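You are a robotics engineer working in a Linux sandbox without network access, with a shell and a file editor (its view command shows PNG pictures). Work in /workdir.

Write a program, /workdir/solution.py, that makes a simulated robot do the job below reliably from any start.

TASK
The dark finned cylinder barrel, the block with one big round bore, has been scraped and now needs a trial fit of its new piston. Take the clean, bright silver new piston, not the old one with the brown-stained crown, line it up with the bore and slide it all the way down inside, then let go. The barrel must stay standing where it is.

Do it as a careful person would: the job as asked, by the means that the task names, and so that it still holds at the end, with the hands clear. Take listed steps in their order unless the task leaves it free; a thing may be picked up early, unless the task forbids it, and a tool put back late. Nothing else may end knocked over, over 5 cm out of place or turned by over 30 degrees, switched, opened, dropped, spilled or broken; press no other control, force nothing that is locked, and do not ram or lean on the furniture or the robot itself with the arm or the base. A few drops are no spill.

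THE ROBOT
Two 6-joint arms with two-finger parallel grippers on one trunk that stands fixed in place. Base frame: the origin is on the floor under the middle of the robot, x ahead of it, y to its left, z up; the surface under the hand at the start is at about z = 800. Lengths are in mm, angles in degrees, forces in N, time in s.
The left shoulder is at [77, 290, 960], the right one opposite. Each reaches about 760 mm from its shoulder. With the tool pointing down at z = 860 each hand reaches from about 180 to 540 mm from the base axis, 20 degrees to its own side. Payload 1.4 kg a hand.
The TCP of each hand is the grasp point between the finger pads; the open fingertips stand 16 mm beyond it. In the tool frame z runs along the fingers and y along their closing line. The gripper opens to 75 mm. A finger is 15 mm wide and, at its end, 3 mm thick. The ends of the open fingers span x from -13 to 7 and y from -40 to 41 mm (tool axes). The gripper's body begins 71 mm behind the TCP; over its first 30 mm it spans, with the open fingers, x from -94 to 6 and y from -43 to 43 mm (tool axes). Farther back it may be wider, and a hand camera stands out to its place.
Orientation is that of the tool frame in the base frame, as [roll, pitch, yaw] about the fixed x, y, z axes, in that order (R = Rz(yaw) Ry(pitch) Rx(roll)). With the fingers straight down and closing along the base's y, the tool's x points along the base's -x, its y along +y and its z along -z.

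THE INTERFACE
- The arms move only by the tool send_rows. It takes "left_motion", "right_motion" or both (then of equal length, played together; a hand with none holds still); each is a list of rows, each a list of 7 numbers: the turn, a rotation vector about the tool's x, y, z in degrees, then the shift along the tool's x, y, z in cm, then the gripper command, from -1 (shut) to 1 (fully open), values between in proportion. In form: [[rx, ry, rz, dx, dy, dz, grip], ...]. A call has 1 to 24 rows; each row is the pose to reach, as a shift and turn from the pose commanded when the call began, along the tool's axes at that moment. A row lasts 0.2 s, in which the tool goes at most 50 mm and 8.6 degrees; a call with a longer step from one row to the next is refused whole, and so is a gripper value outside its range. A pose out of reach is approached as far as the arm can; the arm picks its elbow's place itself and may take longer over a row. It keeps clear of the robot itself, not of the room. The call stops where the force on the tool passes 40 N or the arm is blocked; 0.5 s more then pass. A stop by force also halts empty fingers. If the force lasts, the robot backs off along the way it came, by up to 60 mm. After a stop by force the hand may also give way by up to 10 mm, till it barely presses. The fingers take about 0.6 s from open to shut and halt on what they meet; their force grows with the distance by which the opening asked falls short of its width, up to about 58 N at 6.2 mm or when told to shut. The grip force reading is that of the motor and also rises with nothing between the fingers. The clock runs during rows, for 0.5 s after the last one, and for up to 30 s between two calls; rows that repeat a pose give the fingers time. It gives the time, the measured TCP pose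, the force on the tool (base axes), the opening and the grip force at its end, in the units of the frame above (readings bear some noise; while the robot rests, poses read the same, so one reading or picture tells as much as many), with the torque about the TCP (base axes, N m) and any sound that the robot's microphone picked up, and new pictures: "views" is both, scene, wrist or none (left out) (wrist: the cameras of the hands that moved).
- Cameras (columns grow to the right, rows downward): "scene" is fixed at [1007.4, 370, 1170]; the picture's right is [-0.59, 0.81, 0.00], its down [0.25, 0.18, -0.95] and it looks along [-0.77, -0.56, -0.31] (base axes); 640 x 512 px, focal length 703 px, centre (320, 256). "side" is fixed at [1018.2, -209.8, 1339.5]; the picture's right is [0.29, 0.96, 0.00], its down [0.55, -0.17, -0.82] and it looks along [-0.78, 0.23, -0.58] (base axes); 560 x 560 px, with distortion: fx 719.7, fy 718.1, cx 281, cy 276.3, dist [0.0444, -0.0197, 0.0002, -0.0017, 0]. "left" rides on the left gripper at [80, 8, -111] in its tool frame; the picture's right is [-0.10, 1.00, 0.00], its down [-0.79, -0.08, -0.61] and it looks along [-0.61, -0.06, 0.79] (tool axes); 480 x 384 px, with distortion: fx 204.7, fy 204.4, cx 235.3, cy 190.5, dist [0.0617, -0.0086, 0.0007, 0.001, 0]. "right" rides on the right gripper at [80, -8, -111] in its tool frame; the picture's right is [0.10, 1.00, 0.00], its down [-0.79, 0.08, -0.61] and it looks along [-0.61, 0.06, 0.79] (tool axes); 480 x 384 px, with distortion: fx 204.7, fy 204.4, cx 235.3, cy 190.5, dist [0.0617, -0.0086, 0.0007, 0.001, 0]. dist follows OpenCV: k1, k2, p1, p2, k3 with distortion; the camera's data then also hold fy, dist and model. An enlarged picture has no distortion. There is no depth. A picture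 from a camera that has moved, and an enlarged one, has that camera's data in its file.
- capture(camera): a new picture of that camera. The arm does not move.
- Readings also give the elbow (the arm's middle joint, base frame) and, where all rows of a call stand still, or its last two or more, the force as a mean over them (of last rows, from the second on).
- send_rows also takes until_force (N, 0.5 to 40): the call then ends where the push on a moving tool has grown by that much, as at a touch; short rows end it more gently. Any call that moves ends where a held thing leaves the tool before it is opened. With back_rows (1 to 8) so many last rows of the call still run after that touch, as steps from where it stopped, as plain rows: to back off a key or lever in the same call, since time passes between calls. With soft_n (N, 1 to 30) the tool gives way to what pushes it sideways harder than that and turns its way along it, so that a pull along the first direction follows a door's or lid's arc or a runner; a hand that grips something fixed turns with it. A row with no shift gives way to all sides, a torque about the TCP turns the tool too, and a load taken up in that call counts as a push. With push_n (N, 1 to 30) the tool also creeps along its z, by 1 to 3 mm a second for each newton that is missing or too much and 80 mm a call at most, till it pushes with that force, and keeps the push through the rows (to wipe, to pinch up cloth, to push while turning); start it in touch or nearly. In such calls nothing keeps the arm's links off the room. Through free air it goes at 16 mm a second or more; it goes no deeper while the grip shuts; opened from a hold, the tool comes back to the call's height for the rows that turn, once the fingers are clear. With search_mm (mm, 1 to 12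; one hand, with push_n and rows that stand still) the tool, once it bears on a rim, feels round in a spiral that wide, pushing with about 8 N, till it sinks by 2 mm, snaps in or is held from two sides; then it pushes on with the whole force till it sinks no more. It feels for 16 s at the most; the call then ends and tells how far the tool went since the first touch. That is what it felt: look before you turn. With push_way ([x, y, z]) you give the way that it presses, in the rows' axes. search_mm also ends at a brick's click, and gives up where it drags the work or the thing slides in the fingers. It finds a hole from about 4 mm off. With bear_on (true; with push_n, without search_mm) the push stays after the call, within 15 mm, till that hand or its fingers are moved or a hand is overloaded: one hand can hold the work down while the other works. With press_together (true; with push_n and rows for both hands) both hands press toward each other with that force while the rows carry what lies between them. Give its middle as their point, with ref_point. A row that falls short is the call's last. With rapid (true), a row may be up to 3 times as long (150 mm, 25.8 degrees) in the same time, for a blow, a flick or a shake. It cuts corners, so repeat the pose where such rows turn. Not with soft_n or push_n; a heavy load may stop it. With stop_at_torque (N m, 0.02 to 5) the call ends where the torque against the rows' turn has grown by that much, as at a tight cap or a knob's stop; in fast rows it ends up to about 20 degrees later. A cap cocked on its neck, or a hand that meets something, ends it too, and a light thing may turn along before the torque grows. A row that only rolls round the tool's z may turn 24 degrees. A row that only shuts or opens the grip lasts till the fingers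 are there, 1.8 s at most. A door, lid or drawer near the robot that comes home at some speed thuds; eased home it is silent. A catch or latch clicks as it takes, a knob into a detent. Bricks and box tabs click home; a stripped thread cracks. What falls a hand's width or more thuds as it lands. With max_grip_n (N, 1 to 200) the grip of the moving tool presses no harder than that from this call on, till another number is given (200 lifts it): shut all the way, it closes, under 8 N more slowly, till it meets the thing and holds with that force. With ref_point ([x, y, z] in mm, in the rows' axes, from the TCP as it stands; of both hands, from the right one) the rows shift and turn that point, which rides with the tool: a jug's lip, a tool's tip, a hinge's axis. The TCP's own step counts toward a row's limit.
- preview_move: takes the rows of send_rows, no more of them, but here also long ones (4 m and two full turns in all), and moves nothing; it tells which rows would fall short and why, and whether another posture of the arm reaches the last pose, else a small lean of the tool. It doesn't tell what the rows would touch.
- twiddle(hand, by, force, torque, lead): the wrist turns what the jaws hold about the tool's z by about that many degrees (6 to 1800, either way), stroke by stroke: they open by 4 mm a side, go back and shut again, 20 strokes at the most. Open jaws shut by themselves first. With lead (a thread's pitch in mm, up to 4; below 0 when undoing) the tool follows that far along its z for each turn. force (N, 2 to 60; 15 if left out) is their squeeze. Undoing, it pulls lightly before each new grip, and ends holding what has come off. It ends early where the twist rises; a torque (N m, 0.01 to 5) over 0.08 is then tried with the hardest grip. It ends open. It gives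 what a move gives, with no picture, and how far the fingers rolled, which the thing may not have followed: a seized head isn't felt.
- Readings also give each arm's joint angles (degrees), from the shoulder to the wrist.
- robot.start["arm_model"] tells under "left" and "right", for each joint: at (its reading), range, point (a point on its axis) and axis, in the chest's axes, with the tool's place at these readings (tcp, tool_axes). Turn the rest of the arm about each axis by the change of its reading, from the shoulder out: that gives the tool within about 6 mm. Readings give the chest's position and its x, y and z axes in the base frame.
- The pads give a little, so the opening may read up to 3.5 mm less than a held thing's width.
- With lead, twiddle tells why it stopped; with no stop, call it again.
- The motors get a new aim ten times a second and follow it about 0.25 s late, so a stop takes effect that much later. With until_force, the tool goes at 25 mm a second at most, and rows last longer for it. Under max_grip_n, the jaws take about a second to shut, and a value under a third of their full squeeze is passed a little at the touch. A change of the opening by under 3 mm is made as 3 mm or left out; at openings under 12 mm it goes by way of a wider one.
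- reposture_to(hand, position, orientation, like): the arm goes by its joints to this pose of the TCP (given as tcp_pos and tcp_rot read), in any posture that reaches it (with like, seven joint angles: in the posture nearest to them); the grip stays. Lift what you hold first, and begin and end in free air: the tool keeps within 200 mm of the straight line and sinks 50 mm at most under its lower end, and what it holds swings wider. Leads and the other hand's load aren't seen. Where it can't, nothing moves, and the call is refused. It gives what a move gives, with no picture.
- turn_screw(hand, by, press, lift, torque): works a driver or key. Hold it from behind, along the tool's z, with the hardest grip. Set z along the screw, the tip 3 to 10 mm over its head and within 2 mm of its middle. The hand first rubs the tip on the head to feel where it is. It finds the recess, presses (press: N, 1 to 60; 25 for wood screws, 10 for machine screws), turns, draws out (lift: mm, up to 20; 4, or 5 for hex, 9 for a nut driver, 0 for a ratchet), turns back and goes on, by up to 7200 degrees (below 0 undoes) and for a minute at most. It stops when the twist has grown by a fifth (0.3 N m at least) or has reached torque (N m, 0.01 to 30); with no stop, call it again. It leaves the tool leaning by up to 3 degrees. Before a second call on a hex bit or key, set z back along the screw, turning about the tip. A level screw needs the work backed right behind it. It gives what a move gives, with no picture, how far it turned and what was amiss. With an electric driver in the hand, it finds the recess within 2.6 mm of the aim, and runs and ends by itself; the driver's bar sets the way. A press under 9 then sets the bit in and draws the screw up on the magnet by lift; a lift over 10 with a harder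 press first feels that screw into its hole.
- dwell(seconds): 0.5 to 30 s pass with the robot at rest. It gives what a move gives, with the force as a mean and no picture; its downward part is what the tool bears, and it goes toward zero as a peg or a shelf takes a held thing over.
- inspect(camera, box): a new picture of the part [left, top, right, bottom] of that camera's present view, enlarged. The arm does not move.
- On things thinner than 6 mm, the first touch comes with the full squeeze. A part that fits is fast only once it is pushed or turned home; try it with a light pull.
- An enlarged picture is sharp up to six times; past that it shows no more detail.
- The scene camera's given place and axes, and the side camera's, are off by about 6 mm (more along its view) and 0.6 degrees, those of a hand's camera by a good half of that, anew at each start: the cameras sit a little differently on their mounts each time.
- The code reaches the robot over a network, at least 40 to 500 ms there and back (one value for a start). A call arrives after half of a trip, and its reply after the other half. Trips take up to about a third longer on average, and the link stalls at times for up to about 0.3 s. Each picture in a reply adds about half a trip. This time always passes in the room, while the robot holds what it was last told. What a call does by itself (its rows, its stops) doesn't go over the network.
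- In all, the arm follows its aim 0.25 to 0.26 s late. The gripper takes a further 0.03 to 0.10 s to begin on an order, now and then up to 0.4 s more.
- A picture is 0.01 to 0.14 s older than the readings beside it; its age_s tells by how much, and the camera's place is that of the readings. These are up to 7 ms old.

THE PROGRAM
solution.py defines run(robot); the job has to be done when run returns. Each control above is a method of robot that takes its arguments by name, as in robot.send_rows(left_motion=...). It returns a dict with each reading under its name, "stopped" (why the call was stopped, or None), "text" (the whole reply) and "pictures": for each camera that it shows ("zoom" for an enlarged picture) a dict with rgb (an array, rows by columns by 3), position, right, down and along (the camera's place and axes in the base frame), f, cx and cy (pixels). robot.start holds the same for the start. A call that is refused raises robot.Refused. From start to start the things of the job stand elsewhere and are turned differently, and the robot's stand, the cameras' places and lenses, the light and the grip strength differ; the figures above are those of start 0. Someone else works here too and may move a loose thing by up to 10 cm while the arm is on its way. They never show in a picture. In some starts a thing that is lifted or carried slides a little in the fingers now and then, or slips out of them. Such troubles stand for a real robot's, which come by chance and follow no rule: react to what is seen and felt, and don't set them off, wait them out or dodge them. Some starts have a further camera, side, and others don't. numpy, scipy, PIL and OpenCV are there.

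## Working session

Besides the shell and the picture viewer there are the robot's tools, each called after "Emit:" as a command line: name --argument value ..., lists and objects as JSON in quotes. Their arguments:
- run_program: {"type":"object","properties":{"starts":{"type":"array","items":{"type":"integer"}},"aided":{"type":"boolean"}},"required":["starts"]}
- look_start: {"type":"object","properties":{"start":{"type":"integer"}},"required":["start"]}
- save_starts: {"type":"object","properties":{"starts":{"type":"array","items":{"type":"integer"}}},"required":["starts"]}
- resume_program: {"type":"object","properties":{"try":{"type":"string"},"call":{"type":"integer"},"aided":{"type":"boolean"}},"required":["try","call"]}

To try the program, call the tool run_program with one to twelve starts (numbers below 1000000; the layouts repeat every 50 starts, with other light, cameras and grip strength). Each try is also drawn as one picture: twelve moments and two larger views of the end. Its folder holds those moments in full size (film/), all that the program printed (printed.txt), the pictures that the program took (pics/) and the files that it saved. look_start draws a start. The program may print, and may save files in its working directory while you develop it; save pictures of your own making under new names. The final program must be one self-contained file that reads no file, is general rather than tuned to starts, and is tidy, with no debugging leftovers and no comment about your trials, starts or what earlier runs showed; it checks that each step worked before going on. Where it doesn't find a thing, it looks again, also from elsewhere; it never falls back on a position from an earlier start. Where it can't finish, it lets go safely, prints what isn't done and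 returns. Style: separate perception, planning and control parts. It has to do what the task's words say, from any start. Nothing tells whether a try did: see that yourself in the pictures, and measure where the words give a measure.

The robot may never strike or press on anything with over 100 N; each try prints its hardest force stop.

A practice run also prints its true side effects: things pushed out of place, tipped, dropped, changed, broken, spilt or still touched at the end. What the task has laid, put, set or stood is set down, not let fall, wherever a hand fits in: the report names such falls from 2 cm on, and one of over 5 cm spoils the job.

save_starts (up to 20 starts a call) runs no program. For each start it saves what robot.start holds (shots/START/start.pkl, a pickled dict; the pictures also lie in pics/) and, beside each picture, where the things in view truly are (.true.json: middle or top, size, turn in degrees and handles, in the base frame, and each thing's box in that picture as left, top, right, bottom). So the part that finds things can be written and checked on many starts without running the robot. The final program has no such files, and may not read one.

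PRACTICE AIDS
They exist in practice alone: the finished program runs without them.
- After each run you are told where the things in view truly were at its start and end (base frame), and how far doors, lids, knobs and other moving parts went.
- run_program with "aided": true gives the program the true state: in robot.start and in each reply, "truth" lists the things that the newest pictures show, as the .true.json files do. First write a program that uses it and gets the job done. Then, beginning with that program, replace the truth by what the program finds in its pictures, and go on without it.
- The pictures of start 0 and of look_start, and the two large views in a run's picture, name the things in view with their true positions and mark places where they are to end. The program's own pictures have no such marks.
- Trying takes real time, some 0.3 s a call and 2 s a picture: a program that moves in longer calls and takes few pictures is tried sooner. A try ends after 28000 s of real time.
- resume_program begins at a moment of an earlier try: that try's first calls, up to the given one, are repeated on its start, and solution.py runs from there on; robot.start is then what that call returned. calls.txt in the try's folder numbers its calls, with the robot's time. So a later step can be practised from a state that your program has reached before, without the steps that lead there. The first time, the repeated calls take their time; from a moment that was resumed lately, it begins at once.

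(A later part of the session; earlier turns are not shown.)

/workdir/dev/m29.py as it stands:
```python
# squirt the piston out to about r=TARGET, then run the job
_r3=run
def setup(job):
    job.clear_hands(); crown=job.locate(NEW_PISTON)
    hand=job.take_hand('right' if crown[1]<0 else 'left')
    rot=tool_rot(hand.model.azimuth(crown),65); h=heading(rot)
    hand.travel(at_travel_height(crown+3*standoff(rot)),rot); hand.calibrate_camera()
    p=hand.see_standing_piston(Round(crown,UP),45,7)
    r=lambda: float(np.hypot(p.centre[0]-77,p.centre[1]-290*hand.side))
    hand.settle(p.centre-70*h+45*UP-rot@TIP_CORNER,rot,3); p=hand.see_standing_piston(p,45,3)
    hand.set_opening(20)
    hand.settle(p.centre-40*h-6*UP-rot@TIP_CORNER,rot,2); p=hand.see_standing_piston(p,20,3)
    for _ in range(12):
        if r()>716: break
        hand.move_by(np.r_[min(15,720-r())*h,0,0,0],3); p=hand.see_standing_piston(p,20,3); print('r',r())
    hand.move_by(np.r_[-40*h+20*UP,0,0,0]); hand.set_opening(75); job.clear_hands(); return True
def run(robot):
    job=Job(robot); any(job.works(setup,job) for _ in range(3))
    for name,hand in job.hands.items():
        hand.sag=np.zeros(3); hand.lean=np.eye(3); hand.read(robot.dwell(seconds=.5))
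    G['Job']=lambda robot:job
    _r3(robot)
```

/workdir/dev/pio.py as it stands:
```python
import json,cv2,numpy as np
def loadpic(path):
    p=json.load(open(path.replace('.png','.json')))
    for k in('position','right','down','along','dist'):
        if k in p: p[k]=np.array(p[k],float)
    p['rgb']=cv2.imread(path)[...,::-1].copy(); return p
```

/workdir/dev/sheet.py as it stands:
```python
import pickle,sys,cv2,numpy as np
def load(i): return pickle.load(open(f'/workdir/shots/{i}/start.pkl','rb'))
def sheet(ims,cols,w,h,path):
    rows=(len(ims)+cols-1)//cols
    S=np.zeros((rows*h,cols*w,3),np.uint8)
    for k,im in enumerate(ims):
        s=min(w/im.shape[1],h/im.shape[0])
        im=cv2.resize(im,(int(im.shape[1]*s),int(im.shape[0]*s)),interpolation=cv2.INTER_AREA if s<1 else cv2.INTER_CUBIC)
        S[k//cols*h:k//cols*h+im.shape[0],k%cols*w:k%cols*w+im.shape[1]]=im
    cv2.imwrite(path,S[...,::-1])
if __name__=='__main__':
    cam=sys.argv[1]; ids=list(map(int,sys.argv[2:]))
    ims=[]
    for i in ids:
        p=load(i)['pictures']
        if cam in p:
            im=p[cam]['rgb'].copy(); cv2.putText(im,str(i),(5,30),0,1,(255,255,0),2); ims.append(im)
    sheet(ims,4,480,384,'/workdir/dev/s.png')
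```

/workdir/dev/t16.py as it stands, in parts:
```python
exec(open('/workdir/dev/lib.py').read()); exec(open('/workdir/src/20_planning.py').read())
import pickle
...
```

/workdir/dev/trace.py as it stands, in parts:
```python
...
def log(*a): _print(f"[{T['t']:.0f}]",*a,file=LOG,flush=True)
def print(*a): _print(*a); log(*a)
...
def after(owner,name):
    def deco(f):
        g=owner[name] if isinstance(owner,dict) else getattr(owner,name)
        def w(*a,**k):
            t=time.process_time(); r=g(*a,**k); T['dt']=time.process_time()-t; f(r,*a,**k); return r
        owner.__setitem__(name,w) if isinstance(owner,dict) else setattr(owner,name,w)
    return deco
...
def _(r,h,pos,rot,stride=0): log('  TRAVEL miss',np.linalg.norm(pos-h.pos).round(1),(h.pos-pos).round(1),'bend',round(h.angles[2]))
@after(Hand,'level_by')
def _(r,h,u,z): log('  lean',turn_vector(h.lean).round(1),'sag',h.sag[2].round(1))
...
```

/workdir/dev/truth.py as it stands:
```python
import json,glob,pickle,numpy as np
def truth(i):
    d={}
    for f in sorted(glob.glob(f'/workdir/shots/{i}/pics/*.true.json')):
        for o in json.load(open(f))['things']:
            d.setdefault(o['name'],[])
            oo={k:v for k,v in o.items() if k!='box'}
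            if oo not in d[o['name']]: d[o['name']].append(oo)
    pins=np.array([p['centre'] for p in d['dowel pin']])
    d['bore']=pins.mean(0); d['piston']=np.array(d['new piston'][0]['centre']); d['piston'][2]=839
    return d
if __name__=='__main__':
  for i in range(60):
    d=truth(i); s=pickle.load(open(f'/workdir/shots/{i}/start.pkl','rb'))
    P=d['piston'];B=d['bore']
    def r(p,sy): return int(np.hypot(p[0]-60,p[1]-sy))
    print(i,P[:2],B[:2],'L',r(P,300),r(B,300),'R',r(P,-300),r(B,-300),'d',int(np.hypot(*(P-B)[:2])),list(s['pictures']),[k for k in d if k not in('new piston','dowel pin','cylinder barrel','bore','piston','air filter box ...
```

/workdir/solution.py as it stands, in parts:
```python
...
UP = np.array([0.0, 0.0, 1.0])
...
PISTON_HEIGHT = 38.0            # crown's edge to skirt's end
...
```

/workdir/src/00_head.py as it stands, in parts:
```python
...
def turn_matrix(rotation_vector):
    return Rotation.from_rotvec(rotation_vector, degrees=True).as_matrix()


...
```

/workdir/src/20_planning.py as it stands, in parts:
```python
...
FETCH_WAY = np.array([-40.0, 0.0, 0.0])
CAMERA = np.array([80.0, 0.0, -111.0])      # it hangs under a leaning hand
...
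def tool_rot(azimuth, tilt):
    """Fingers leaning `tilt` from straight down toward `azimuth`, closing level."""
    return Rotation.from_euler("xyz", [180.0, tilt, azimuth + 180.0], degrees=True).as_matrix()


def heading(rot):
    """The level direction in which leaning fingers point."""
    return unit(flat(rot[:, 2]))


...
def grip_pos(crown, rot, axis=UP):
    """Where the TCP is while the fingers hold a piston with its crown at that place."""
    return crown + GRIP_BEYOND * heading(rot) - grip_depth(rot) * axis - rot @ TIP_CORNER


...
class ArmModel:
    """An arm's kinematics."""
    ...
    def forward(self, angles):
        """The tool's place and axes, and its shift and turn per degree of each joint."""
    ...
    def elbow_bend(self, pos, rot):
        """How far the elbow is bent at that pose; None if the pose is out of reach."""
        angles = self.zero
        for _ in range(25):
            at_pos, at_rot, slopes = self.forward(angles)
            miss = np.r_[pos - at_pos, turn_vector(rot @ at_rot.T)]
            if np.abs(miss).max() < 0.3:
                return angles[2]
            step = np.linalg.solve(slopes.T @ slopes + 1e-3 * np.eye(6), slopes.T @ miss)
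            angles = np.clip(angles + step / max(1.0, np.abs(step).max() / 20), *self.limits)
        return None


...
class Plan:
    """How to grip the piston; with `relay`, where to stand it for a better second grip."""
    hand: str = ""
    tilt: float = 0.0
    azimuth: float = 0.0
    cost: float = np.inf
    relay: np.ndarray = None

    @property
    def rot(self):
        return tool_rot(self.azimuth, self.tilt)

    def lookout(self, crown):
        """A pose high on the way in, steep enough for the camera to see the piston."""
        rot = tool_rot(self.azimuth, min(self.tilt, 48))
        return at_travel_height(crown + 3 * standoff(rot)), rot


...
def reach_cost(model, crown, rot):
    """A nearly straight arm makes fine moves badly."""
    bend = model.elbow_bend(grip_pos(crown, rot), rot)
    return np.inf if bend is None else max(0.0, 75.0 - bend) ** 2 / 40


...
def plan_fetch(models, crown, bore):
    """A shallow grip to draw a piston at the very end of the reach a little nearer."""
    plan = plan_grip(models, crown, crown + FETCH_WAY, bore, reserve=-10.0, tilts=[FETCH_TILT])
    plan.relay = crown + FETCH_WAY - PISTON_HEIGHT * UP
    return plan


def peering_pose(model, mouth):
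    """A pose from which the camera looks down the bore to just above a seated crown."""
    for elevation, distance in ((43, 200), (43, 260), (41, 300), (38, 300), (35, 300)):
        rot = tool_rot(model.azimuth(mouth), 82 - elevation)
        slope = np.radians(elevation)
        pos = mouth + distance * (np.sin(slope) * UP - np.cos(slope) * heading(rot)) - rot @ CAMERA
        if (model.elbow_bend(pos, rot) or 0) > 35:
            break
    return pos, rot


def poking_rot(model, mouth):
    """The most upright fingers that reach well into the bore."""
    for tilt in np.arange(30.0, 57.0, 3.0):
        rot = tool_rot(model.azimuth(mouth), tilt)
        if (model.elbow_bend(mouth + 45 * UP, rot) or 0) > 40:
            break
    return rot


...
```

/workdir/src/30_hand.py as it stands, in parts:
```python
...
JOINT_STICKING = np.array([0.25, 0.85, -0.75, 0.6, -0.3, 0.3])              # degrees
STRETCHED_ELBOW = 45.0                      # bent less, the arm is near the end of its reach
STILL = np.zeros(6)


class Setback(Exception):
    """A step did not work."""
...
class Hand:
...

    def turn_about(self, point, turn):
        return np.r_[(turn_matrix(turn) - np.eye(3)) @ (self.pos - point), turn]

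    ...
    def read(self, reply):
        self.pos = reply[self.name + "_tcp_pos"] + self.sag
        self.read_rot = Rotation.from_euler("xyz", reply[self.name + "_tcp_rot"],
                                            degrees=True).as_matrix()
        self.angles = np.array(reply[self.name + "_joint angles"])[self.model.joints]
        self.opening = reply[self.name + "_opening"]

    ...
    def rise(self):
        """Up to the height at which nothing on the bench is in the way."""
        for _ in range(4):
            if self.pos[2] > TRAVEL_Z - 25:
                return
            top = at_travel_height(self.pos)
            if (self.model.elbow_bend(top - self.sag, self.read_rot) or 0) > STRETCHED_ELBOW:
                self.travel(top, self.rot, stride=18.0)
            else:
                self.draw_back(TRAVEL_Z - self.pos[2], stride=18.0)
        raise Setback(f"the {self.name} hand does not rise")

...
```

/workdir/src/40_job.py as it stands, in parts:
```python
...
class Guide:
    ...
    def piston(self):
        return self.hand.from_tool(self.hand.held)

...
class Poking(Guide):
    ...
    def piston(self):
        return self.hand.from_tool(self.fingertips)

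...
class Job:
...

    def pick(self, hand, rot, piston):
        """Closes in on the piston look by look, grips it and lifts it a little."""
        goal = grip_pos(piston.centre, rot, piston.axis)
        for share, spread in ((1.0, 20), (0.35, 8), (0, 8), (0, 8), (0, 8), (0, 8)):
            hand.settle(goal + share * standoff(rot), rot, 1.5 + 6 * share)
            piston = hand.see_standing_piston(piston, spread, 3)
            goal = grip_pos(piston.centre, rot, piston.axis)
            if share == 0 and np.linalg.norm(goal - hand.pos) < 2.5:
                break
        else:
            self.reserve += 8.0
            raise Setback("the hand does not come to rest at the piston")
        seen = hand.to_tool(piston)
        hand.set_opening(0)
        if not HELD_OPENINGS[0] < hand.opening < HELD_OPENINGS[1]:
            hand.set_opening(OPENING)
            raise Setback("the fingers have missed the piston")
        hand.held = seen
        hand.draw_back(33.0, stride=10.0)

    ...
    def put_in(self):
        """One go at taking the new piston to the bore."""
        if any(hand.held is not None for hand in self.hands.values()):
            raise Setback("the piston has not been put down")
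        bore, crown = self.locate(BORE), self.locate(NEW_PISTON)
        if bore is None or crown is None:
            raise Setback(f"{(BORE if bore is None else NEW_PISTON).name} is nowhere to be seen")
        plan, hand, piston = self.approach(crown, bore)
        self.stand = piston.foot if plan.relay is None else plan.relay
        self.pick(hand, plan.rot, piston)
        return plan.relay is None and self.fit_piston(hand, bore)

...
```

Emit:
run_program --starts '[55,74,75,76,83,51,62,68,87,90,93,97]'

```text
start 55: the program ran to its end; ended at 142 s after 66 calls; force stops 0; side effects: none; picture: runs/067_start55/film.png
truly, at the start (base frame, mm): new piston middle [716.0, -42.0, 820.0], turned -90.0 degrees; cylinder bore top [528.0, 100.0, 800.0], turned 92.0 degrees; dowel pin middle [519.0, 135.0, 888.0], turned 62.0 degrees; cylinder barrel middle [520.0, 106.0, 844.0], turned 62.0 degrees; dowel pin middle [537.0, 65.0, 888.0], turned 62.0 degrees
truly, at the end (base frame, mm): new piston middle [528.0, 100.0, 820.0], turned -73.0 degrees; cylinder bore top [528.0, 100.0, 800.0], turned 92.0 degrees; dowel pin middle [519.0, 135.0, 888.0], turned 62.0 degrees
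Done: the new piston is down in the bore, and the hands are clear.

start 74: the program ran to its end; ended at 158 s after 81 calls; force stops 0; side effects: none; picture: runs/067_start74/film.png
truly, at the start (base frame, mm): new piston middle [719.0, -67.0, 820.0], turned 18.0 degrees; cylinder bore top [643.0, 74.0, 800.0], turned -69.0 degrees; dowel pin middle [623.0, 104.0, 888.0], turned -99.0 degrees; cylinder barrel middle [652.0, 70.0, 844.0], turned -99.0 degrees; dowel pin middle [663.0, 44.0, 888.0], turned -99.0 degrees
truly, at the end (base frame, mm): new piston middle [643.0, 74.0, 820.0], turned 45.0 degrees; cylinder bore top [643.0, 74.0, 800.0], turned -69.0 degrees
Done: the new piston is down in the bore, and the hands are clear.

start 75: the program ran to its end; ended at 177 s after 72 calls; force stops 0; side effects: none; picture: runs/067_start75/film.png
truly, at the start (base frame, mm): new piston middle [718.0, -50.0, 820.0], turned -115.0 degrees; cylinder bore top [490.0, 131.0, 800.0], turned 177.0 degrees; dowel pin middle [455.0, 125.0, 888.0], turned 147.0 degrees; cylinder barrel middle [483.0, 124.0, 844.0], turned 147.0 degrees; dowel pin middle [525.0, 136.0, 888.0], turned 147.0 degrees
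truly, at the end (base frame, mm): new piston middle [490.0, 131.0, 820.0], turned -93.0 degrees; cylinder bore top [490.0, 131.0, 800.0], turned 177.0 degrees; dowel pin middle [455.0, 125.0, 888.0], turned 147.0 degrees; cylinder barrel middle [483.0, 124.0, 844.0], turned 147.0 degrees; dowel pin middle [525.0, 136.0, 888.0], turned 147.0 degrees
Done: the new piston is down in the bore, and the hands are clear.

start 76: the program ran to its end; ended at 153 s after 69 calls; force stops 0; side effects: none; picture: runs/067_start76/film.png
truly, at the start (base frame, mm): new piston middle [684.0, -51.0, 820.0], turned -45.0 degrees; cylinder bore top [630.0, 56.0, 800.0], turned 35.0 degrees; dowel pin middle [606.0, 29.0, 888.0], turned 5.0 degrees; cylinder barrel middle [631.0, 66.0, 844.0], turned 5.0 degrees; dowel pin middle [654.0, 82.0, 888.0], turned 5.0 degrees
truly, at the end (base frame, mm): new piston middle [630.0, 55.0, 820.0], turned -61.0 degrees; cylinder bore top [630.0, 55.0, 800.0], turned 37.0 degrees
Done: the new piston is down in the bore, and the hands are clear.

start 83: the program ran to its end; ended at 455 s after 242 calls; force stops 0; side effects: none; picture: runs/067_start83/film.png
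truly, at the start (base frame, mm): new piston middle [721.0, -1.0, 820.0], turned -106.0 degrees; dowel pin middle [605.0, 220.0, 888.0], turned 52.0 degrees; dowel pin middle [611.0, 148.0, 888.0], turned 53.0 degrees; cylinder barrel middle [602.0, 191.0, 844.0], turned 52.0 degrees
truly, at the end (base frame, mm): new piston middle [773.0, 78.0, 820.0], turned -113.0 degrees; cylinder bore top [608.0, 184.0, 800.0], turned 83.0 degrees; dowel pin middle [611.0, 148.0, 888.0], turned 53.0 degrees; cylinder barrel middle [602.0, 191.0, 844.0], turned 53.0 degrees; dowel pin middle [605.0, 220.0, 888.0], turned 53.0 degrees; petrol bottle middle [882.0, -71.0, 843.0], turned 149.0 degrees; air filter box middle [784.0, 338.0, 843.0], turned -90.0 degrees
Setback: the piston is not where it was seen.
Setback: the hand does not come to rest at the piston.
Setback: the hand does not come to rest at the piston.
Setback: the hand does not come to rest at the piston.
Setback: the hand does not come to rest at the piston.
Setback: the hand does not come to rest at the piston.
Setback: the hand does not come to rest at the piston.
Setback: the left arm was stopped: stopped in row 14 (left hand): the arm was blocked; the commanded pose is now the measured one.
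Setback: the left arm has not got to where it was sent.
Setback: the left arm has not got to where it was sent.
Setback: the left arm has not got to where it was sent.
Setback: the left arm has not got to where it was sent.
Setback: the left arm has not got to where it was sent.
Setback: the left arm has not got to where it was sent.
Setback: the left arm has not got to where it was sent.
Setback: the left arm has not got to where it was sent.
Setback: the left arm has not got to where it was sent.
Setback: the left arm has not got to where it was sent.
Setback: the left arm has not got to where it was sent.
Setback: the left arm has not got to where it was sent.
Setback: the left arm has not got to where it was sent.
Setback: the left arm has not got to where it was sent.
Not done: the new piston is not in the bore.

start 51: the program ran to its end; ended at 85 s after 40 calls; force stops 0; side effects: none; picture: runs/067_start51/film.png
truly, at the start (base frame, mm): new piston middle [494.0, -30.0, 820.0], turned -72.0 degrees; cylinder bore top [626.0, 151.0, 800.0], turned -119.0 degrees; dowel pin middle [616.0, 117.0, 888.0], turned -149.0 degrees; dowel pin middle [636.0, 185.0, 888.0], turned -149.0 degrees; cylinder barrel middle [629.0, 142.0, 844.0], turned -149.0 degrees; air filter box middle [734.0, 338.0, 843.0], turned -90.0 degrees
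truly, at the end (base frame, mm): new piston middle [626.0, 151.0, 820.0], turned -51.0 degrees; cylinder bore top [626.0, 151.0, 800.0], turned -119.0 degrees
Done: the new piston is down in the bore, and the hands are clear.

start 62: the program ran to its end; ended at 158 s after 87 calls; force stops 0; side effects: none; picture: runs/067_start62/film.png
truly, at the start (base frame, mm): new piston middle [593.0, -129.0, 820.0], turned -5.0 degrees; cylinder bore top [578.0, 100.0, 800.0], turned -11.0 degrees; dowel pin middle [542.0, 99.0, 888.0], turned -41.0 degrees; cylinder barrel middle [586.0, 106.0, 844.0], turned -41.0 degrees; dowel pin middle [614.0, 101.0, 888.0], turned -41.0 degrees
truly, at the end (base frame, mm): new piston middle [578.0, 100.0, 820.0], turned 30.0 degrees; cylinder bore top [578.0, 100.0, 800.0], turned -11.0 degrees; dowel pin middle [542.0, 99.0, 888.0], turned -41.0 degrees
Done: the new piston is down in the bore, and the hands are clear.

start 68: the program ran to its end; ended at 96 s after 43 calls; force stops 0; side effects: none; picture: runs/067_start68/film.png
truly, at the start (base frame, mm): new piston middle [483.0, -91.0, 820.0], turned -143.0 degrees; cylinder bore top [626.0, 132.0, 800.0], turned -98.0 degrees; dowel pin middle [623.0, 168.0, 888.0], turned -128.0 degrees; dowel pin middle [629.0, 96.0, 888.0], turned -128.0 degrees; cylinder barrel middle [632.0, 124.0, 844.0], turned -128.0 degrees
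truly, at the end (base frame, mm): new piston middle [626.0, 132.0, 820.0], turned -117.0 degrees; cylinder bore top [626.0, 132.0, 800.0], turned -98.0 degrees
Done: the new piston is down in the bore, and the hands are clear.

start 87: the program ran to its end; ended at 99 s after 54 calls; force stops 0; side effects: none; picture: runs/067_start87/film.png
truly, at the start (base frame, mm): new piston middle [566.0, -132.0, 820.0], turned 83.0 degrees; cylinder bore top [494.0, 96.0, 800.0], turned -13.0 degrees; dowel pin middle [458.0, 97.0, 888.0], turned -43.0 degrees; cylinder barrel middle [502.0, 102.0, 844.0], turned -43.0 degrees; dowel pin middle [530.0, 95.0, 888.0], turned -43.0 degrees
truly, at the end (base frame, mm): new piston middle [494.0, 96.0, 820.0], turned 107.0 degrees; cylinder bore top [494.0, 96.0, 800.0], turned -13.0 degrees; dowel pin middle [458.0, 97.0, 888.0], turned -43.0 degrees; cylinder barrel middle [502.0, 102.0, 844.0], turned -43.0 degrees; dowel pin middle [530.0, 95.0, 888.0], turned -43.0 degrees
Done: the new piston is down in the bore, and the hands are clear.

start 90: the program ran to its end; ended at 84 s after 42 calls; force stops 0; side effects: none; picture: runs/067_start90/film.png
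truly, at the start (base frame, mm): new piston middle [499.0, -163.0, 820.0], turned -149.0 degrees; cylinder bore top [512.0, 103.0, 800.0], turned 113.0 degrees; dowel pin middle [491.0, 132.0, 888.0], turned 83.0 degrees; cylinder barrel middle [503.0, 106.0, 844.0], turned 83.0 degrees; dowel pin middle [533.0, 74.0, 888.0], turned 83.0 degrees
truly, at the end (base frame, mm): new piston middle [512.0, 103.0, 820.0], turned -126.0 degrees; cylinder bore top [512.0, 103.0, 800.0], turned 113.0 degrees; dowel pin middle [491.0, 132.0, 888.0], turned 83.0 degrees; cylinder barrel middle [503.0, 106.0, 844.0], turned 83.0 degrees
Done: the new piston is down in the bore, and the hands are clear.

start 93: the program ran to its end; ended at 79 s after 40 calls; force stops 0; side effects: none; picture: runs/067_start93/film.png
truly, at the start (base frame, mm): new piston middle [460.0, -110.0, 820.0], turned -51.0 degrees; cylinder bore top [490.0, 76.0, 800.0], turned -93.0 degrees; dowel pin middle [484.0, 111.0, 888.0], turned -123.0 degrees; dowel pin middle [496.0, 41.0, 888.0], turned -123.0 degrees; cylinder barrel middle [497.0, 69.0, 844.0], turned -123.0 degrees
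truly, at the end (base frame, mm): new piston middle [490.0, 76.0, 820.0], turned -32.0 degrees; cylinder bore top [490.0, 76.0, 800.0], turned -93.0 degrees; large spanner middle [600.0, 475.0, 804.0], turned 144.0 degrees; dowel pin middle [484.0, 111.0, 888.0], turned -123.0 degrees; medium spanner middle [592.0, 547.0, 803.0], turned 136.0 degrees; engine bracket middle [605.0, 498.0, 802.0], turned 144.0 degrees; pressure plate middle [634.0, 395.0, 812.0], turned -90.0 degrees
Done: the new piston is down in the bore, and the hands are clear.

start 97: the program ran to its end; ended at 85 s after 44 calls; force stops 0; side effects: none; picture: runs/067_start97/film.png
truly, at the start (base frame, mm): new piston middle [555.0, 70.0, 820.0], turned -168.0 degrees; dowel pin middle [483.0, 261.0, 888.0], turned -118.0 degrees; dowel pin middle [501.0, 191.0, 888.0], turned -118.0 degrees; cylinder barrel middle [500.0, 220.0, 844.0], turned -118.0 degrees; air filter box middle [684.0, 388.0, 843.0], turned -90.0 degrees
truly, at the end (base frame, mm): new piston middle [492.0, 226.0, 820.0], turned -179.0 degrees; dowel pin middle [483.0, 261.0, 888.0], turned -118.0 degrees; cylinder barrel middle [500.0, 220.0, 844.0], turned -118.0 degrees; dowel pin middle [501.0, 191.0, 888.0], turned -118.0 degrees; large spanner middle [600.0, 575.0, 804.0], turned 144.0 degrees; pressure plate middle [634.0, 495.0, 812.0], turned -90.0 degrees; engine bracket middle [605.0, 598.0, 802.0], turned 144.0 degrees
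Done: the new piston is down in the bore, and the hands are clear.
```

View /workdir/runs/067_start83/film.png

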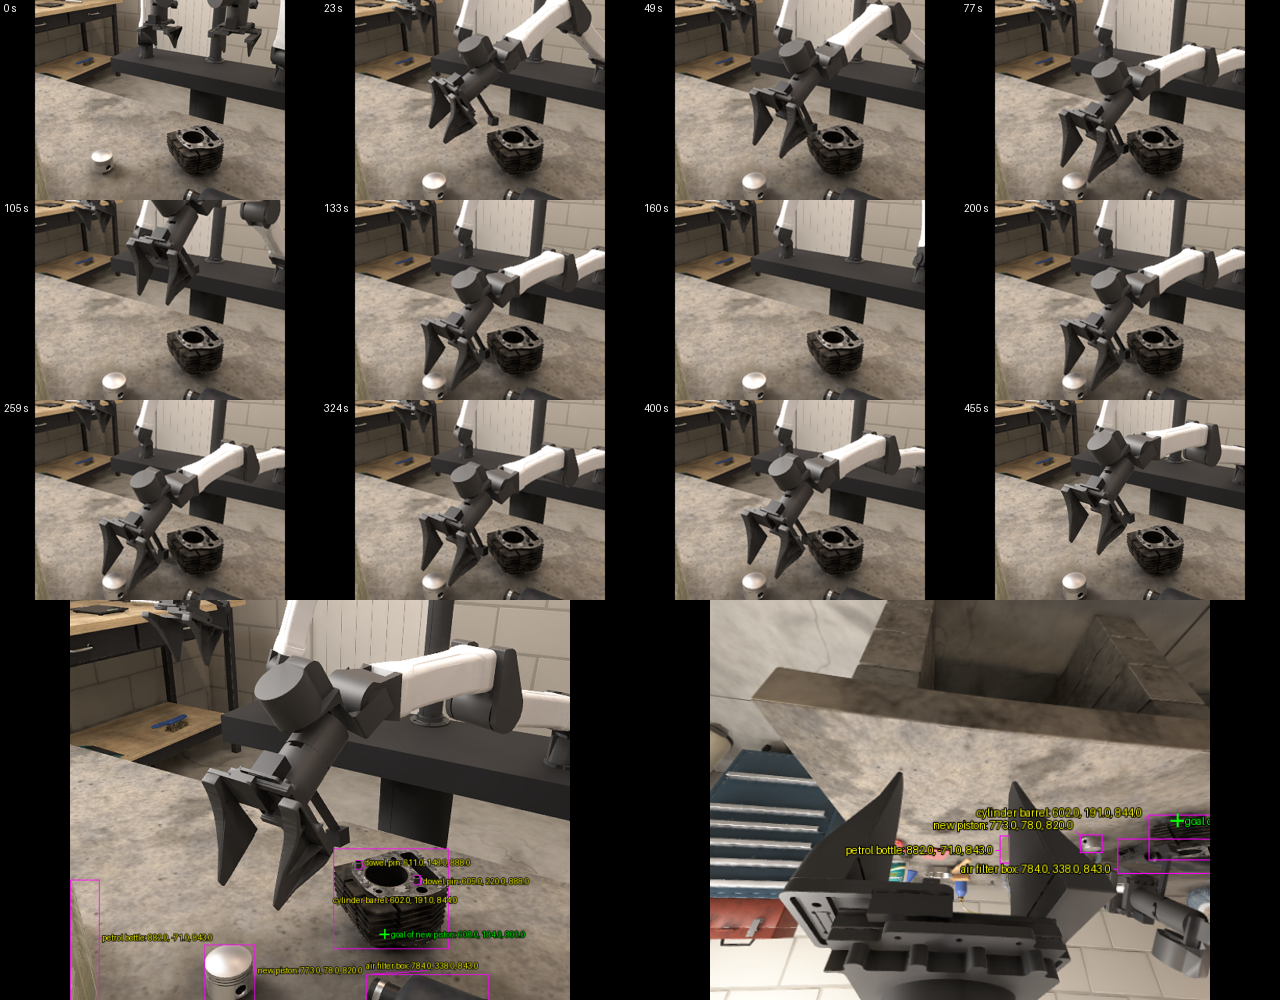

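```bash
cd /workdir && grep -v -E "fingers \[|bore#|MOVE|follow#" runs/067_start83/log.txt | cut -c1-250 | head -48; echo ...; grep -n -B14 -A14 "was blocked" runs/067_start83/log.txt | cut -c1-280 | head -50
```

```text
[0] LOCATED the barrel's bore [609.99 187.2  888.  ]
[0]   piston#1 [722.1   2.6 837.9] [-0.  -0.2] q0.74 moved [-0.4  0.1 -0.1] clean True el0.77 0.2s
[0] LOCATED the new piston [722.09   2.58 838.  ]
[0] PLAN Plan(hand='left', tilt=62, azimuth=np.float64(-24.211646718280715), cost=np.float64(85.35561593938351), relay=None) [722.09   2.58 838.  ] [609.99 187.2  888.  ] 1.2s
[12]   TRAVEL miss 4.3 [-3.5  2.1 -1.5] bend 112
[17]   TRAVEL miss 4.2 [-3.2 -0.1  2.8] bend 60
[17]   piston#2 [727.1  -2.9 854.3] [-2.   1.5] q0.74 moved [ 5.  -5.5 16.3] clean True el0.52 1.0s
[17]   lean [-0.4  2.4  0.4] sag -10.3
[22]   piston#3 [703.9   1.6 860.7] [ 5.8 -2.5] q0.22 moved [-18.5   0.9  22.7] clean True el-0.00 1.4s
[22] Setback: the piston is not where it was seen.
[27]   TRAVEL miss 15.5 [  3.3  -1.3 -15.1] bend 51
[32]   TRAVEL miss 9.4 [-0.1  0.9  9.3] bend 108
[32] LOCATED the barrel's bore [609.96 187.24 888.  ]
[32]   piston#5 [774.2  81.3 838.4] [-0.  -0.1] q0.73 moved [ 1.7 -1.2  0.4] clean True el0.74 0.1s
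[32] LOCATED the new piston [774.11  81.46 838.  ]
[32] PLAN Plan(hand='left', tilt=65, azimuth=np.float64(-5.037339676059979), cost=np.float64(172.25784777047772), relay=array([734.11,  81.46, 800.  ])) [774.11  81.46 838.  ] [609.96 187.24 888.  ] 0.6s
[44]   TRAVEL miss 8.3 [0.8 2.4 7.9] bend 47
[44]   piston#6 [771.8  75.7 839. ] [-0.1  0.6] q0.72 moved [-2.3 -5.7  1. ] clean True el0.54 0.1s
[44]   lean [-0.8  2.5  0.9] sag -10.9
[49]   piston#7 [769.7  76.4 840.6] [0.2 0.8] q0.65 moved [-1.9 -1.1  2.6] clean True el0.19 0.1s
[49]   lean [-1.1  2.4  1.6] sag -13.7
[54]   piston#8 [770.8  75.5 838.5] [-0.1 -0. ] q0.58 moved [ 0.9 -1.7  0.5] clean True el-0.01 1.1s
[54]   lean [-1.1  2.5  1.6] sag -14.2
[62]   piston#9 [777.1  72.2 838.1] [-0.1 -0.3] q0.52 moved [ 6.4 -3.3  0.1] clean True el-0.15 1.4s
[62]   lean [-1.   2.5  1.3] sag -14.3
[65]    REPLY None ['left hand out of reach, approached as far as the arm can: row 2 (row 2: the arm is stretched; short by 6.0 mm and 1.0 degrees)'] [758.6, 77.4, 845.0] 75.0
[66]    REPLY None ['left hand out of reach, approached as far as the arm can: row 2 (row 2: the arm is stretched; short by 9.0 mm and 1.0 degrees)'] [754.7, 78.5, 825.1] 75.0
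[68]    REPLY None ['left hand out of reach, approached as far as the arm can: row 3 (row 3: the arm is stretched; short by 13.0 mm and 1.0 degrees)'] [763.8, 75.0, 857.1] 75.0
[68]   piston#10 [776.4  70.2 839.1] [0.1 0.1] q0.50 moved [-0.7 -2.   1.1] clean True el-0.15 1.5s
[68]   lean [-1.   2.4  1.5] sag -15.4
[71]    REPLY None ['left hand out of reach, approached as far as the arm can: row 2 (row 2: the arm is stretched; short by 6.0 mm and 1.0 degrees)'] [763.6, 74.6, 857.1] 75.0
[73]    REPLY None ['left hand out of reach, approached as far as the arm can: row 2 (row 2: the arm is stretched; short by 5.0 mm and 1.0 degrees)'] [762.9, 75.0, 855.8] 75.0
[74]    REPLY None ['left hand out of reach, approached as far as the arm can: row 2 (row 2: the arm is stretched; short by 6.0 mm and 0.0 degrees)'] [763.9, 74.0, 867.0] 75.0
[76]   piston#11 [775.9  69.3 837.1] [0.  0.3] q0.46 moved [-0.6 -0.9 -0.9] clean True el-0.01 1.4s
[76]   lean [-1.1  2.4  1.7] sag -14.4
[80]    REPLY None ['left hand out of reach, approached as far as the arm can: row 2 (row 2: the arm is stretched; short by 10.0 mm and 1.0 degrees)'] [764.1, 73.7, 871.8] 75.0
[81]    REPLY None ['left hand out of reach, approached as far as the arm can: row 2 (row 2: the arm is stretched; short by 7.0 mm and 1.0 degrees)'] [762.0, 74.0, 862.9] 75.0
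[82]    REPLY None ['left hand out of reach, approached as far as the arm can: row 1 (row 1: the arm is stretched; short by 4.0 mm and 0.0 degrees)'] [760.7, 74.1, 857.8] 75.0
[82]   piston#12 [777.7  68.1 838.4] [-0.1 -0.2] q0.51 moved [ 1.8 -1.4  0.4] clean True el-0.12 1.3s
[82]   lean [-1.   2.5  1.5] sag -14.8
[82] Setback: the hand does not come to rest at the piston.
[88]   TRAVEL miss 8.9 [ 5.2 -2.  -6.9] bend 76
[93]   TRAVEL miss 7.4 [-6.9 -1.1  2.6] bend 109
[93] LOCATED the barrel's bore [609.97 187.24 888.  ]
[93]   piston#14 [774.2  81.3 838.4] [-0.1 -0.2] q0.73 moved [ 1.7 -1.2  0.4] clean True el0.74 0.1s
[93] LOCATED the new piston [774.11  81.48 838.  ]
[93] PLAN Plan(hand='left', tilt=65, azimuth=np.float64(-5.036684997666175), cost=np.float64(172.21806817957446), relay=array([734.11,  81.48, 800.  ])) [774.11  81.48 838.  ] [609.97 187.24 888.  ] 0.7s
[105]   TRAVEL miss 5.8 [1.9 2.8 4.8] bend 46
...
191-[377]    REPLY None ['left hand out of reach, approached as far as the arm can: row 1 (row 1: the arm is stretched; short by 4.0 mm and 0.0 degrees)'] [759.3, 75.5, 848.8] 75.0
192-[379]   piston#55 [778.6  71.6 838.8] [-0.1 -0.1] q0.53 moved [ 0.4 -0.2  0.8] clean True el-0.15 1.4s
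193-[379]   lean [-0.4  2.5  1.7] sag -14.9
194-[382]    REPLY None ['left hand out of reach, approached as far as the arm can: row 1 (row 1: the arm is stretched; short by 5.0 mm and 0.0 degrees)'] [758.4, 75.9, 845.7] 75.0
195-[384]    REPLY None ['left hand out of reach, approached as far as the arm can: row 2 (row 2: the arm is stretched; short by 10.0 mm and 1.0 degrees)'] [758.2, 76.1, 845.8] 75.0
196-[385]    REPLY None ['left hand out of reach, approached as far as the arm can: row 2 (row 2: the arm is stretched; short by 9.0 mm and 1.0 degrees)'] [759.5, 75.6, 852.6] 75.0
197-[385]   piston#56 [777.   72.2 838.5] [-0. -0.] q0.52 moved [-1.6  0.6  0.5] clean True el-0.15 1.3s
198-[385]   lean [-0.4  2.5  1.7] sag -15.4
199-[388]    REPLY None ['left hand out of reach, approached as far as the arm can: row 1 (row 1: the arm is stretched; short by 4.0 mm and 0.0 degrees)'] [759.3, 75.8, 845.2] 75.0
200-[390]    REPLY None ['left hand out of reach, approached as far as the arm can: row 2 (row 2: the arm is stretched; short by 9.0 mm and 0.0 degrees)'] [761.8, 75.3, 854.8] 75.0
201-[391]    REPLY None ['left hand out of reach, approached as far as the arm can: row 2 (row 2: the arm is stretched; short by 6.0 mm and 0.0 degrees)'] [761.8, 75.1, 855.3] 75.0
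202-[391]   piston#57 [776.9  72.  838.2] [0.1 0. ] q0.51 moved [-0.  -0.2  0.2] clean True el-0.15 1.3s
203-[391]   lean [-0.4  2.5  1.8] sag -15.6
204-[391] Setback: the hand does not come to rest at the piston.
205:[397]    REPLY stopped in row 14 (left hand): the arm was blocked; the commanded pose is now the measured one ['stops so far: 1', 'stopped in row 14 (left hand): the arm was blocked; the commanded pose is now the measured one'] [745.6, 77.0, 878.7] 75.0
206:[397] Setback: the left arm was stopped: stopped in row 14 (left hand): the arm was blocked; the commanded pose is now the measured one.
207-[398]    REPLY None ['left hand out of reach, approached as far as the arm can: row 2 (row 2: joint 3 at its end (1 is at the shoulder); short by 13.0 mm and 0.0 degrees)', 'stops so far: 1'] [745.1, 76.6, 876.6] 75.0
208-[398] Setback: the left arm has not got to where it was sent.
209-[400]    REPLY None ['left hand out of reach, approached as far as the arm can: row 2 (row 2: joint 3 at its end (1 is at the shoulder); short by 14.0 mm and 0.0 degrees)', 'stops so far: 1'] [743.2, 77.3, 875.9] 75.0
210-[400] Setback: the left arm has not got to where it was sent.
211-[400]   bore#58 [300.6 -62.9 871.2] [-1.8 -0.8] q0.09 moved [-29.4  12.1 -16.8] 0.5s
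212-[400]   bore#59 [ 394.5 -104.9  936.2] [-1.7 -0.8] q0.12 moved [ 44.5 -19.9  48.2] 0.6s
213-[400]   bore#60 [ 394.4 -104.9  935. ] [ 0.8 -1.9] q0.12 moved [ 64.4 -17.4  47. ] 0.5s
214-[400]   bore#61 [332.7 -95.6 892.6] [-0. -0.] q0.04 moved [ 2.7 16.9  4.6] 0.6s
215-[400]   bore#62 [603.4 182.3 886.5] [-0.8 -0.1] q0.86 moved [-1.6 -0.2 -1.5] 0.0s
216-[400] LOCATED the barrel's bore [604.07 182.58 888.  ]
217-[400]   piston#63 [774.2  81.3 838.4] [-0.1 -0.2] q0.73 moved [ 1.7 -1.2  0.4] clean True el0.74 0.1s
218-[400] LOCATED the new piston [774.11  81.48 838.  ]
219-[400] PLAN Plan(hand='left', tilt=65, azimuth=np.float64(-5.036616604658569), cost=np.float64(192.11709146987369), relay=array([734.11,  81.48, 800.  ])) [774.11  81.48 838.  ] [604.07 182.58 888.  ] 0.6s
220-[414]    REPLY None ['left hand out of reach, approached as far as the arm can: row 2 (row 2: joint 3 at its end (1 is at the shoulder); short by 12.0 mm and 0.0 degrees)', 'stops so far: 1'] [742.6, 76.5, 876.8] 75.0
```

```bash
cd /workdir && cat dev/lib.py | head -30; cat > dev/t24.py <<'E'
import pickle,glob,numpy as np
exec(''.join(open(f).read() for f in sorted(glob.glob('src/*.py'))))
np.set_printoptions(precision=1,suppress=True,linewidth=200)
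s=pickle.load(open('shots/33/start.pkl','rb'))
m=ArmModel(s,'left'); print(m.limits); print(m.points); print(m.axes); print(m.zero)
a=m.zero.copy()
for b in range(-5,50,5):
    a[2]=b; a[3]=0
    # wrist point
    rot,shift=np.eye(3),np.zeros(3); pts=[]
    for p,ax,t in zip(m.points,m.axes,turn_matrix(m.axes*(a-m.zero)[:,None])):
        pts.append(rot@p+shift); shift,rot=shift+rot@(p-t@p),rot@t
    d=pts[3]-pts[1]; ax=turn_matrix(m.axes[0]*(a[0]-m.zero[0]))@m.axes[1]
    print(b,np.linalg.norm(d-(d@ax)*ax).round(1))
for tilt in (56,60,62,65,68,70,75,80):
  for depth in (6,):
    rot=tool_rot(-17,tilt); out=[]
    for r in np.arange(680,780,1.):
        c=np.array([77+r*np.cos(np.radians(17)),290-r*np.sin(np.radians(17)),838])
        b=m.elbow_bend(grip_pos(c,rot),rot)
        if b is None: break
        out.append((r,round(b)))
    print(tilt,out[-1],out[-4],out[-8], 'cam z',(grip_pos(c,rot)+rot@CAMERA)[2].round(1))
E
python dev/t24.py; tail -5 runs/067_start83/calls.txt
```

```text
import sys,glob,time
sys.path.insert(0,'/workdir/dev')
exec(''.join(open(f).read() for f in sorted(glob.glob('/workdir/src/[012]*.py'))))
from pio import loadpic
from sheet import sheet,load
from truth import truth
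def draw(view,items,im=None):
    im=view.rgb.astype(np.uint8).copy() if im is None else im
    for outline,pose,col in items:
        for kind,_,P in outline(pose,view.eye,.35):
            for q in view.project(P): cv2.circle(im,tuple(np.rint(q*16).astype(int)),10,col,-1,cv2.LINE_AA,4)
    return im
[[-148.  -88.    2.  -88.    2. -118.]
 [ 173.  118.  175.   88.  178.  118.]]
[[  60.1  300.   918.9]
 [  78.2  291.5  959.8]
 [ 100.6  281.  1222.6]
 [ 328.5  173.8 1236.1]
 [ 364.7  156.9 1162.3]
 [ 329.2  173.8 1126.8]]
[[ 0.   0.  -1. ]
 [ 0.4  0.9  0. ]
 [ 0.4  0.9  0. ]
 [ 0.4  0.9  0. ]
 [ 0.9 -0.4  0. ]
 [-0.  -0.   1. ]]
[25.2  5.4 95.3 79.  90.3 25.1]
-5 509.3
0 512.5
5 514.7
10 515.9
15 516.1
20 515.4
25 513.7
30 511.0
35 507.3
40 502.7
45 497.1
56 (np.float64(698.0), 14) (np.float64(695.0), 25) (np.float64(691.0), 32) cam z 831.1
60 (np.float64(711.0), 16) (np.float64(708.0), 26) (np.float64(704.0), 32) cam z 822.0
62 (np.float64(717.0), 16) (np.float64(714.0), 26) (np.float64(710.0), 32) cam z 822.0
65 (np.float64(726.0), 13) (np.float64(723.0), 25) (np.float64(719.0), 32) cam z 818.0
68 (np.float64(734.0), 14) (np.float64(731.0), 25) (np.float64(727.0), 32) cam z 810.3
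70 (np.float64(739.0), 14) (np.float64(736.0), 25) (np.float64(732.0), 32) cam z 805.2
75 (np.float64(749.0), 19) (np.float64(746.0), 27) (np.float64(742.0), 33) cam z 792.7
80 (np.float64(757.0), 18) (np.float64(754.0), 27) (np.float64(750.0), 33) cam z 780.5
238 448.4 s inspect
239 450.9 s send_rows
240 452.4 s send_rows
241 453.8 s send_rows
242 455.2 s send_rows
```

```bash
cd /workdir && python - <<'E'
def sub(path, pairs):
    s=open(path).read()
    for a,b in pairs:
        assert s.count(a)==1,(path,a,s.count(a))
        s=s.replace(a,b)
    open(path,'w').write(s)
sub('src/20_planning.py',[
('''    relay: np.ndarray = None

''','''    relay: np.ndarray = None
    shortfall: float = 1.5      # how far the fingers may stop short of their place

'''),
('''    plan.relay = crown + FETCH_WAY - PISTON_HEIGHT * UP
''','''    plan.relay, plan.shortfall = crown + FETCH_WAY - PISTON_HEIGHT * UP, 7.5
'''),
])
sub('src/30_hand.py',[
('''STRETCHED_ELBOW = 45.0                      # bent less, the arm is near the end of its reach
''','''STRETCHED_ELBOW = 45.0                      # bent less, the arm is near the end of its reach
STRAIGHT_ELBOW = 22.0                       # bent less, it may fold the wrong way
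'''),
('''    def turn_about(self, point, turn):
''','''    def bend_at(self, pos, rot):
        """How far the elbow would be bent at that pose; 0 if it is out of reach."""
        model_pos, model_rot, _ = self.model.forward(self.angles)
        return self.model.elbow_bend(model_pos + pos - self.pos, rot @ self.rot.T @ model_rot)

    def within_reach(self, pos, rot):
        """That place, drawn back as far as it takes to keep the elbow from going straight."""
        places = [pos - back * heading(rot) for back in range(30)]
        return next((each for each in places if self.bend_at(each, rot) > STRAIGHT_ELBOW),
                    places[-1])

    def turn_about(self, point, turn):
'''),
('''            if (self.model.elbow_bend(top - self.sag, self.read_rot) or 0) > STRETCHED_ELBOW:
''','''            if self.bend_at(top, self.rot) > STRETCHED_ELBOW:
'''),
])
sub('src/20_planning.py',[
('''that pose; None if the pose is out of reach."""''','''that pose; 0 if the pose is out of reach."""'''),
('''*self.limits)
        return None
''','''*self.limits)
        return 0.0
'''),
('''    return np.inf if bend is None else max(0.0, 75.0 - bend) ** 2 / 40
''','''    return max(0.0, 75.0 - bend) ** 2 / 40 if bend > 0 else np.inf
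'''),
('if (model.elbow_bend(pos, rot) or 0) > 35:','if model.elbow_bend(pos, rot) > 35:'),
('if (model.elbow_bend(mouth + 45 * UP, rot) or 0) > 40:','if model.elbow_bend(mouth + 45 * UP, rot) > 40:'),
])
sub('src/40_job.py',[
('def pick(self, hand, rot, piston):','def pick(self, hand, rot, piston, shortfall=Plan.shortfall):'),
('''            goal = grip_pos(piston.centre, rot, piston.axis)
            if share == 0 and np.linalg.norm(goal - hand.pos) < 2.5:
                break
        else:
            self.reserve += 8.0
            raise Setback("the hand does not come to rest at the piston")
''','''            full_grip = grip_pos(piston.centre, rot, piston.axis)
            goal = hand.within_reach(full_grip, rot)
            if share == 0 and np.linalg.norm(goal - hand.pos) < 2.5:
                break
        else:
            raise Setback("the hand does not come to rest at the piston")
        if np.linalg.norm(full_grip - goal) > shortfall:
            self.reserve += 8.0
            raise Setback("the fingers do not reach round the piston")
'''),
('self.pick(hand, plan.rot, piston)','self.pick(hand, plan.rot, piston, plan.shortfall)'),
])
sub('dev/trace.py',[
('''@after(Hand,'level_by')''','''@after(Hand,'within_reach')
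def _(r,h,pos,rot): log('  reach short',np.linalg.norm(pos-r).round(1),'off',(h.pos-r).round(1),'bend',round(h.angles[2]),f"{T['dt']:.2f}s")
@after(Hand,'level_by')'''),
])
E
sed -e 's/r()>716/r()>723/; s/720-r()/726-r()/' dev/m29.py > dev/m32.py
cat src/*.py dev/trace.py > solution.py && python -c "import ast;ast.parse(open('solution.py').read())"
```

```text
(no output)
```

Emit:
run_program --starts '[83]'

```text
start 83: the program ran to its end; ended at 129 s after 54 calls; force stops 0; side effects: none; picture: runs/068_start83/film.png
truly, at the start (base frame, mm): new piston middle [721.0, -1.0, 820.0], turned -106.0 degrees; dowel pin middle [605.0, 220.0, 888.0], turned 52.0 degrees; dowel pin middle [611.0, 148.0, 888.0], turned 53.0 degrees; cylinder barrel middle [602.0, 191.0, 844.0], turned 52.0 degrees
truly, at the end (base frame, mm): new piston middle [608.0, 184.0, 820.0], turned -94.0 degrees; cylinder bore top [608.0, 184.0, 800.0], turned 83.0 degrees; dowel pin middle [605.0, 220.0, 888.0], turned 53.0 degrees; cylinder barrel middle [602.0, 191.0, 844.0], turned 53.0 degrees
Done: the new piston is down in the bore, and the hands are clear.
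```

```bash
cd /workdir && cat src/*.py dev/trace.py dev/m32.py > solution.py && python -c "import ast;ast.parse(open('solution.py').read())"
```

```text
(no output)
```

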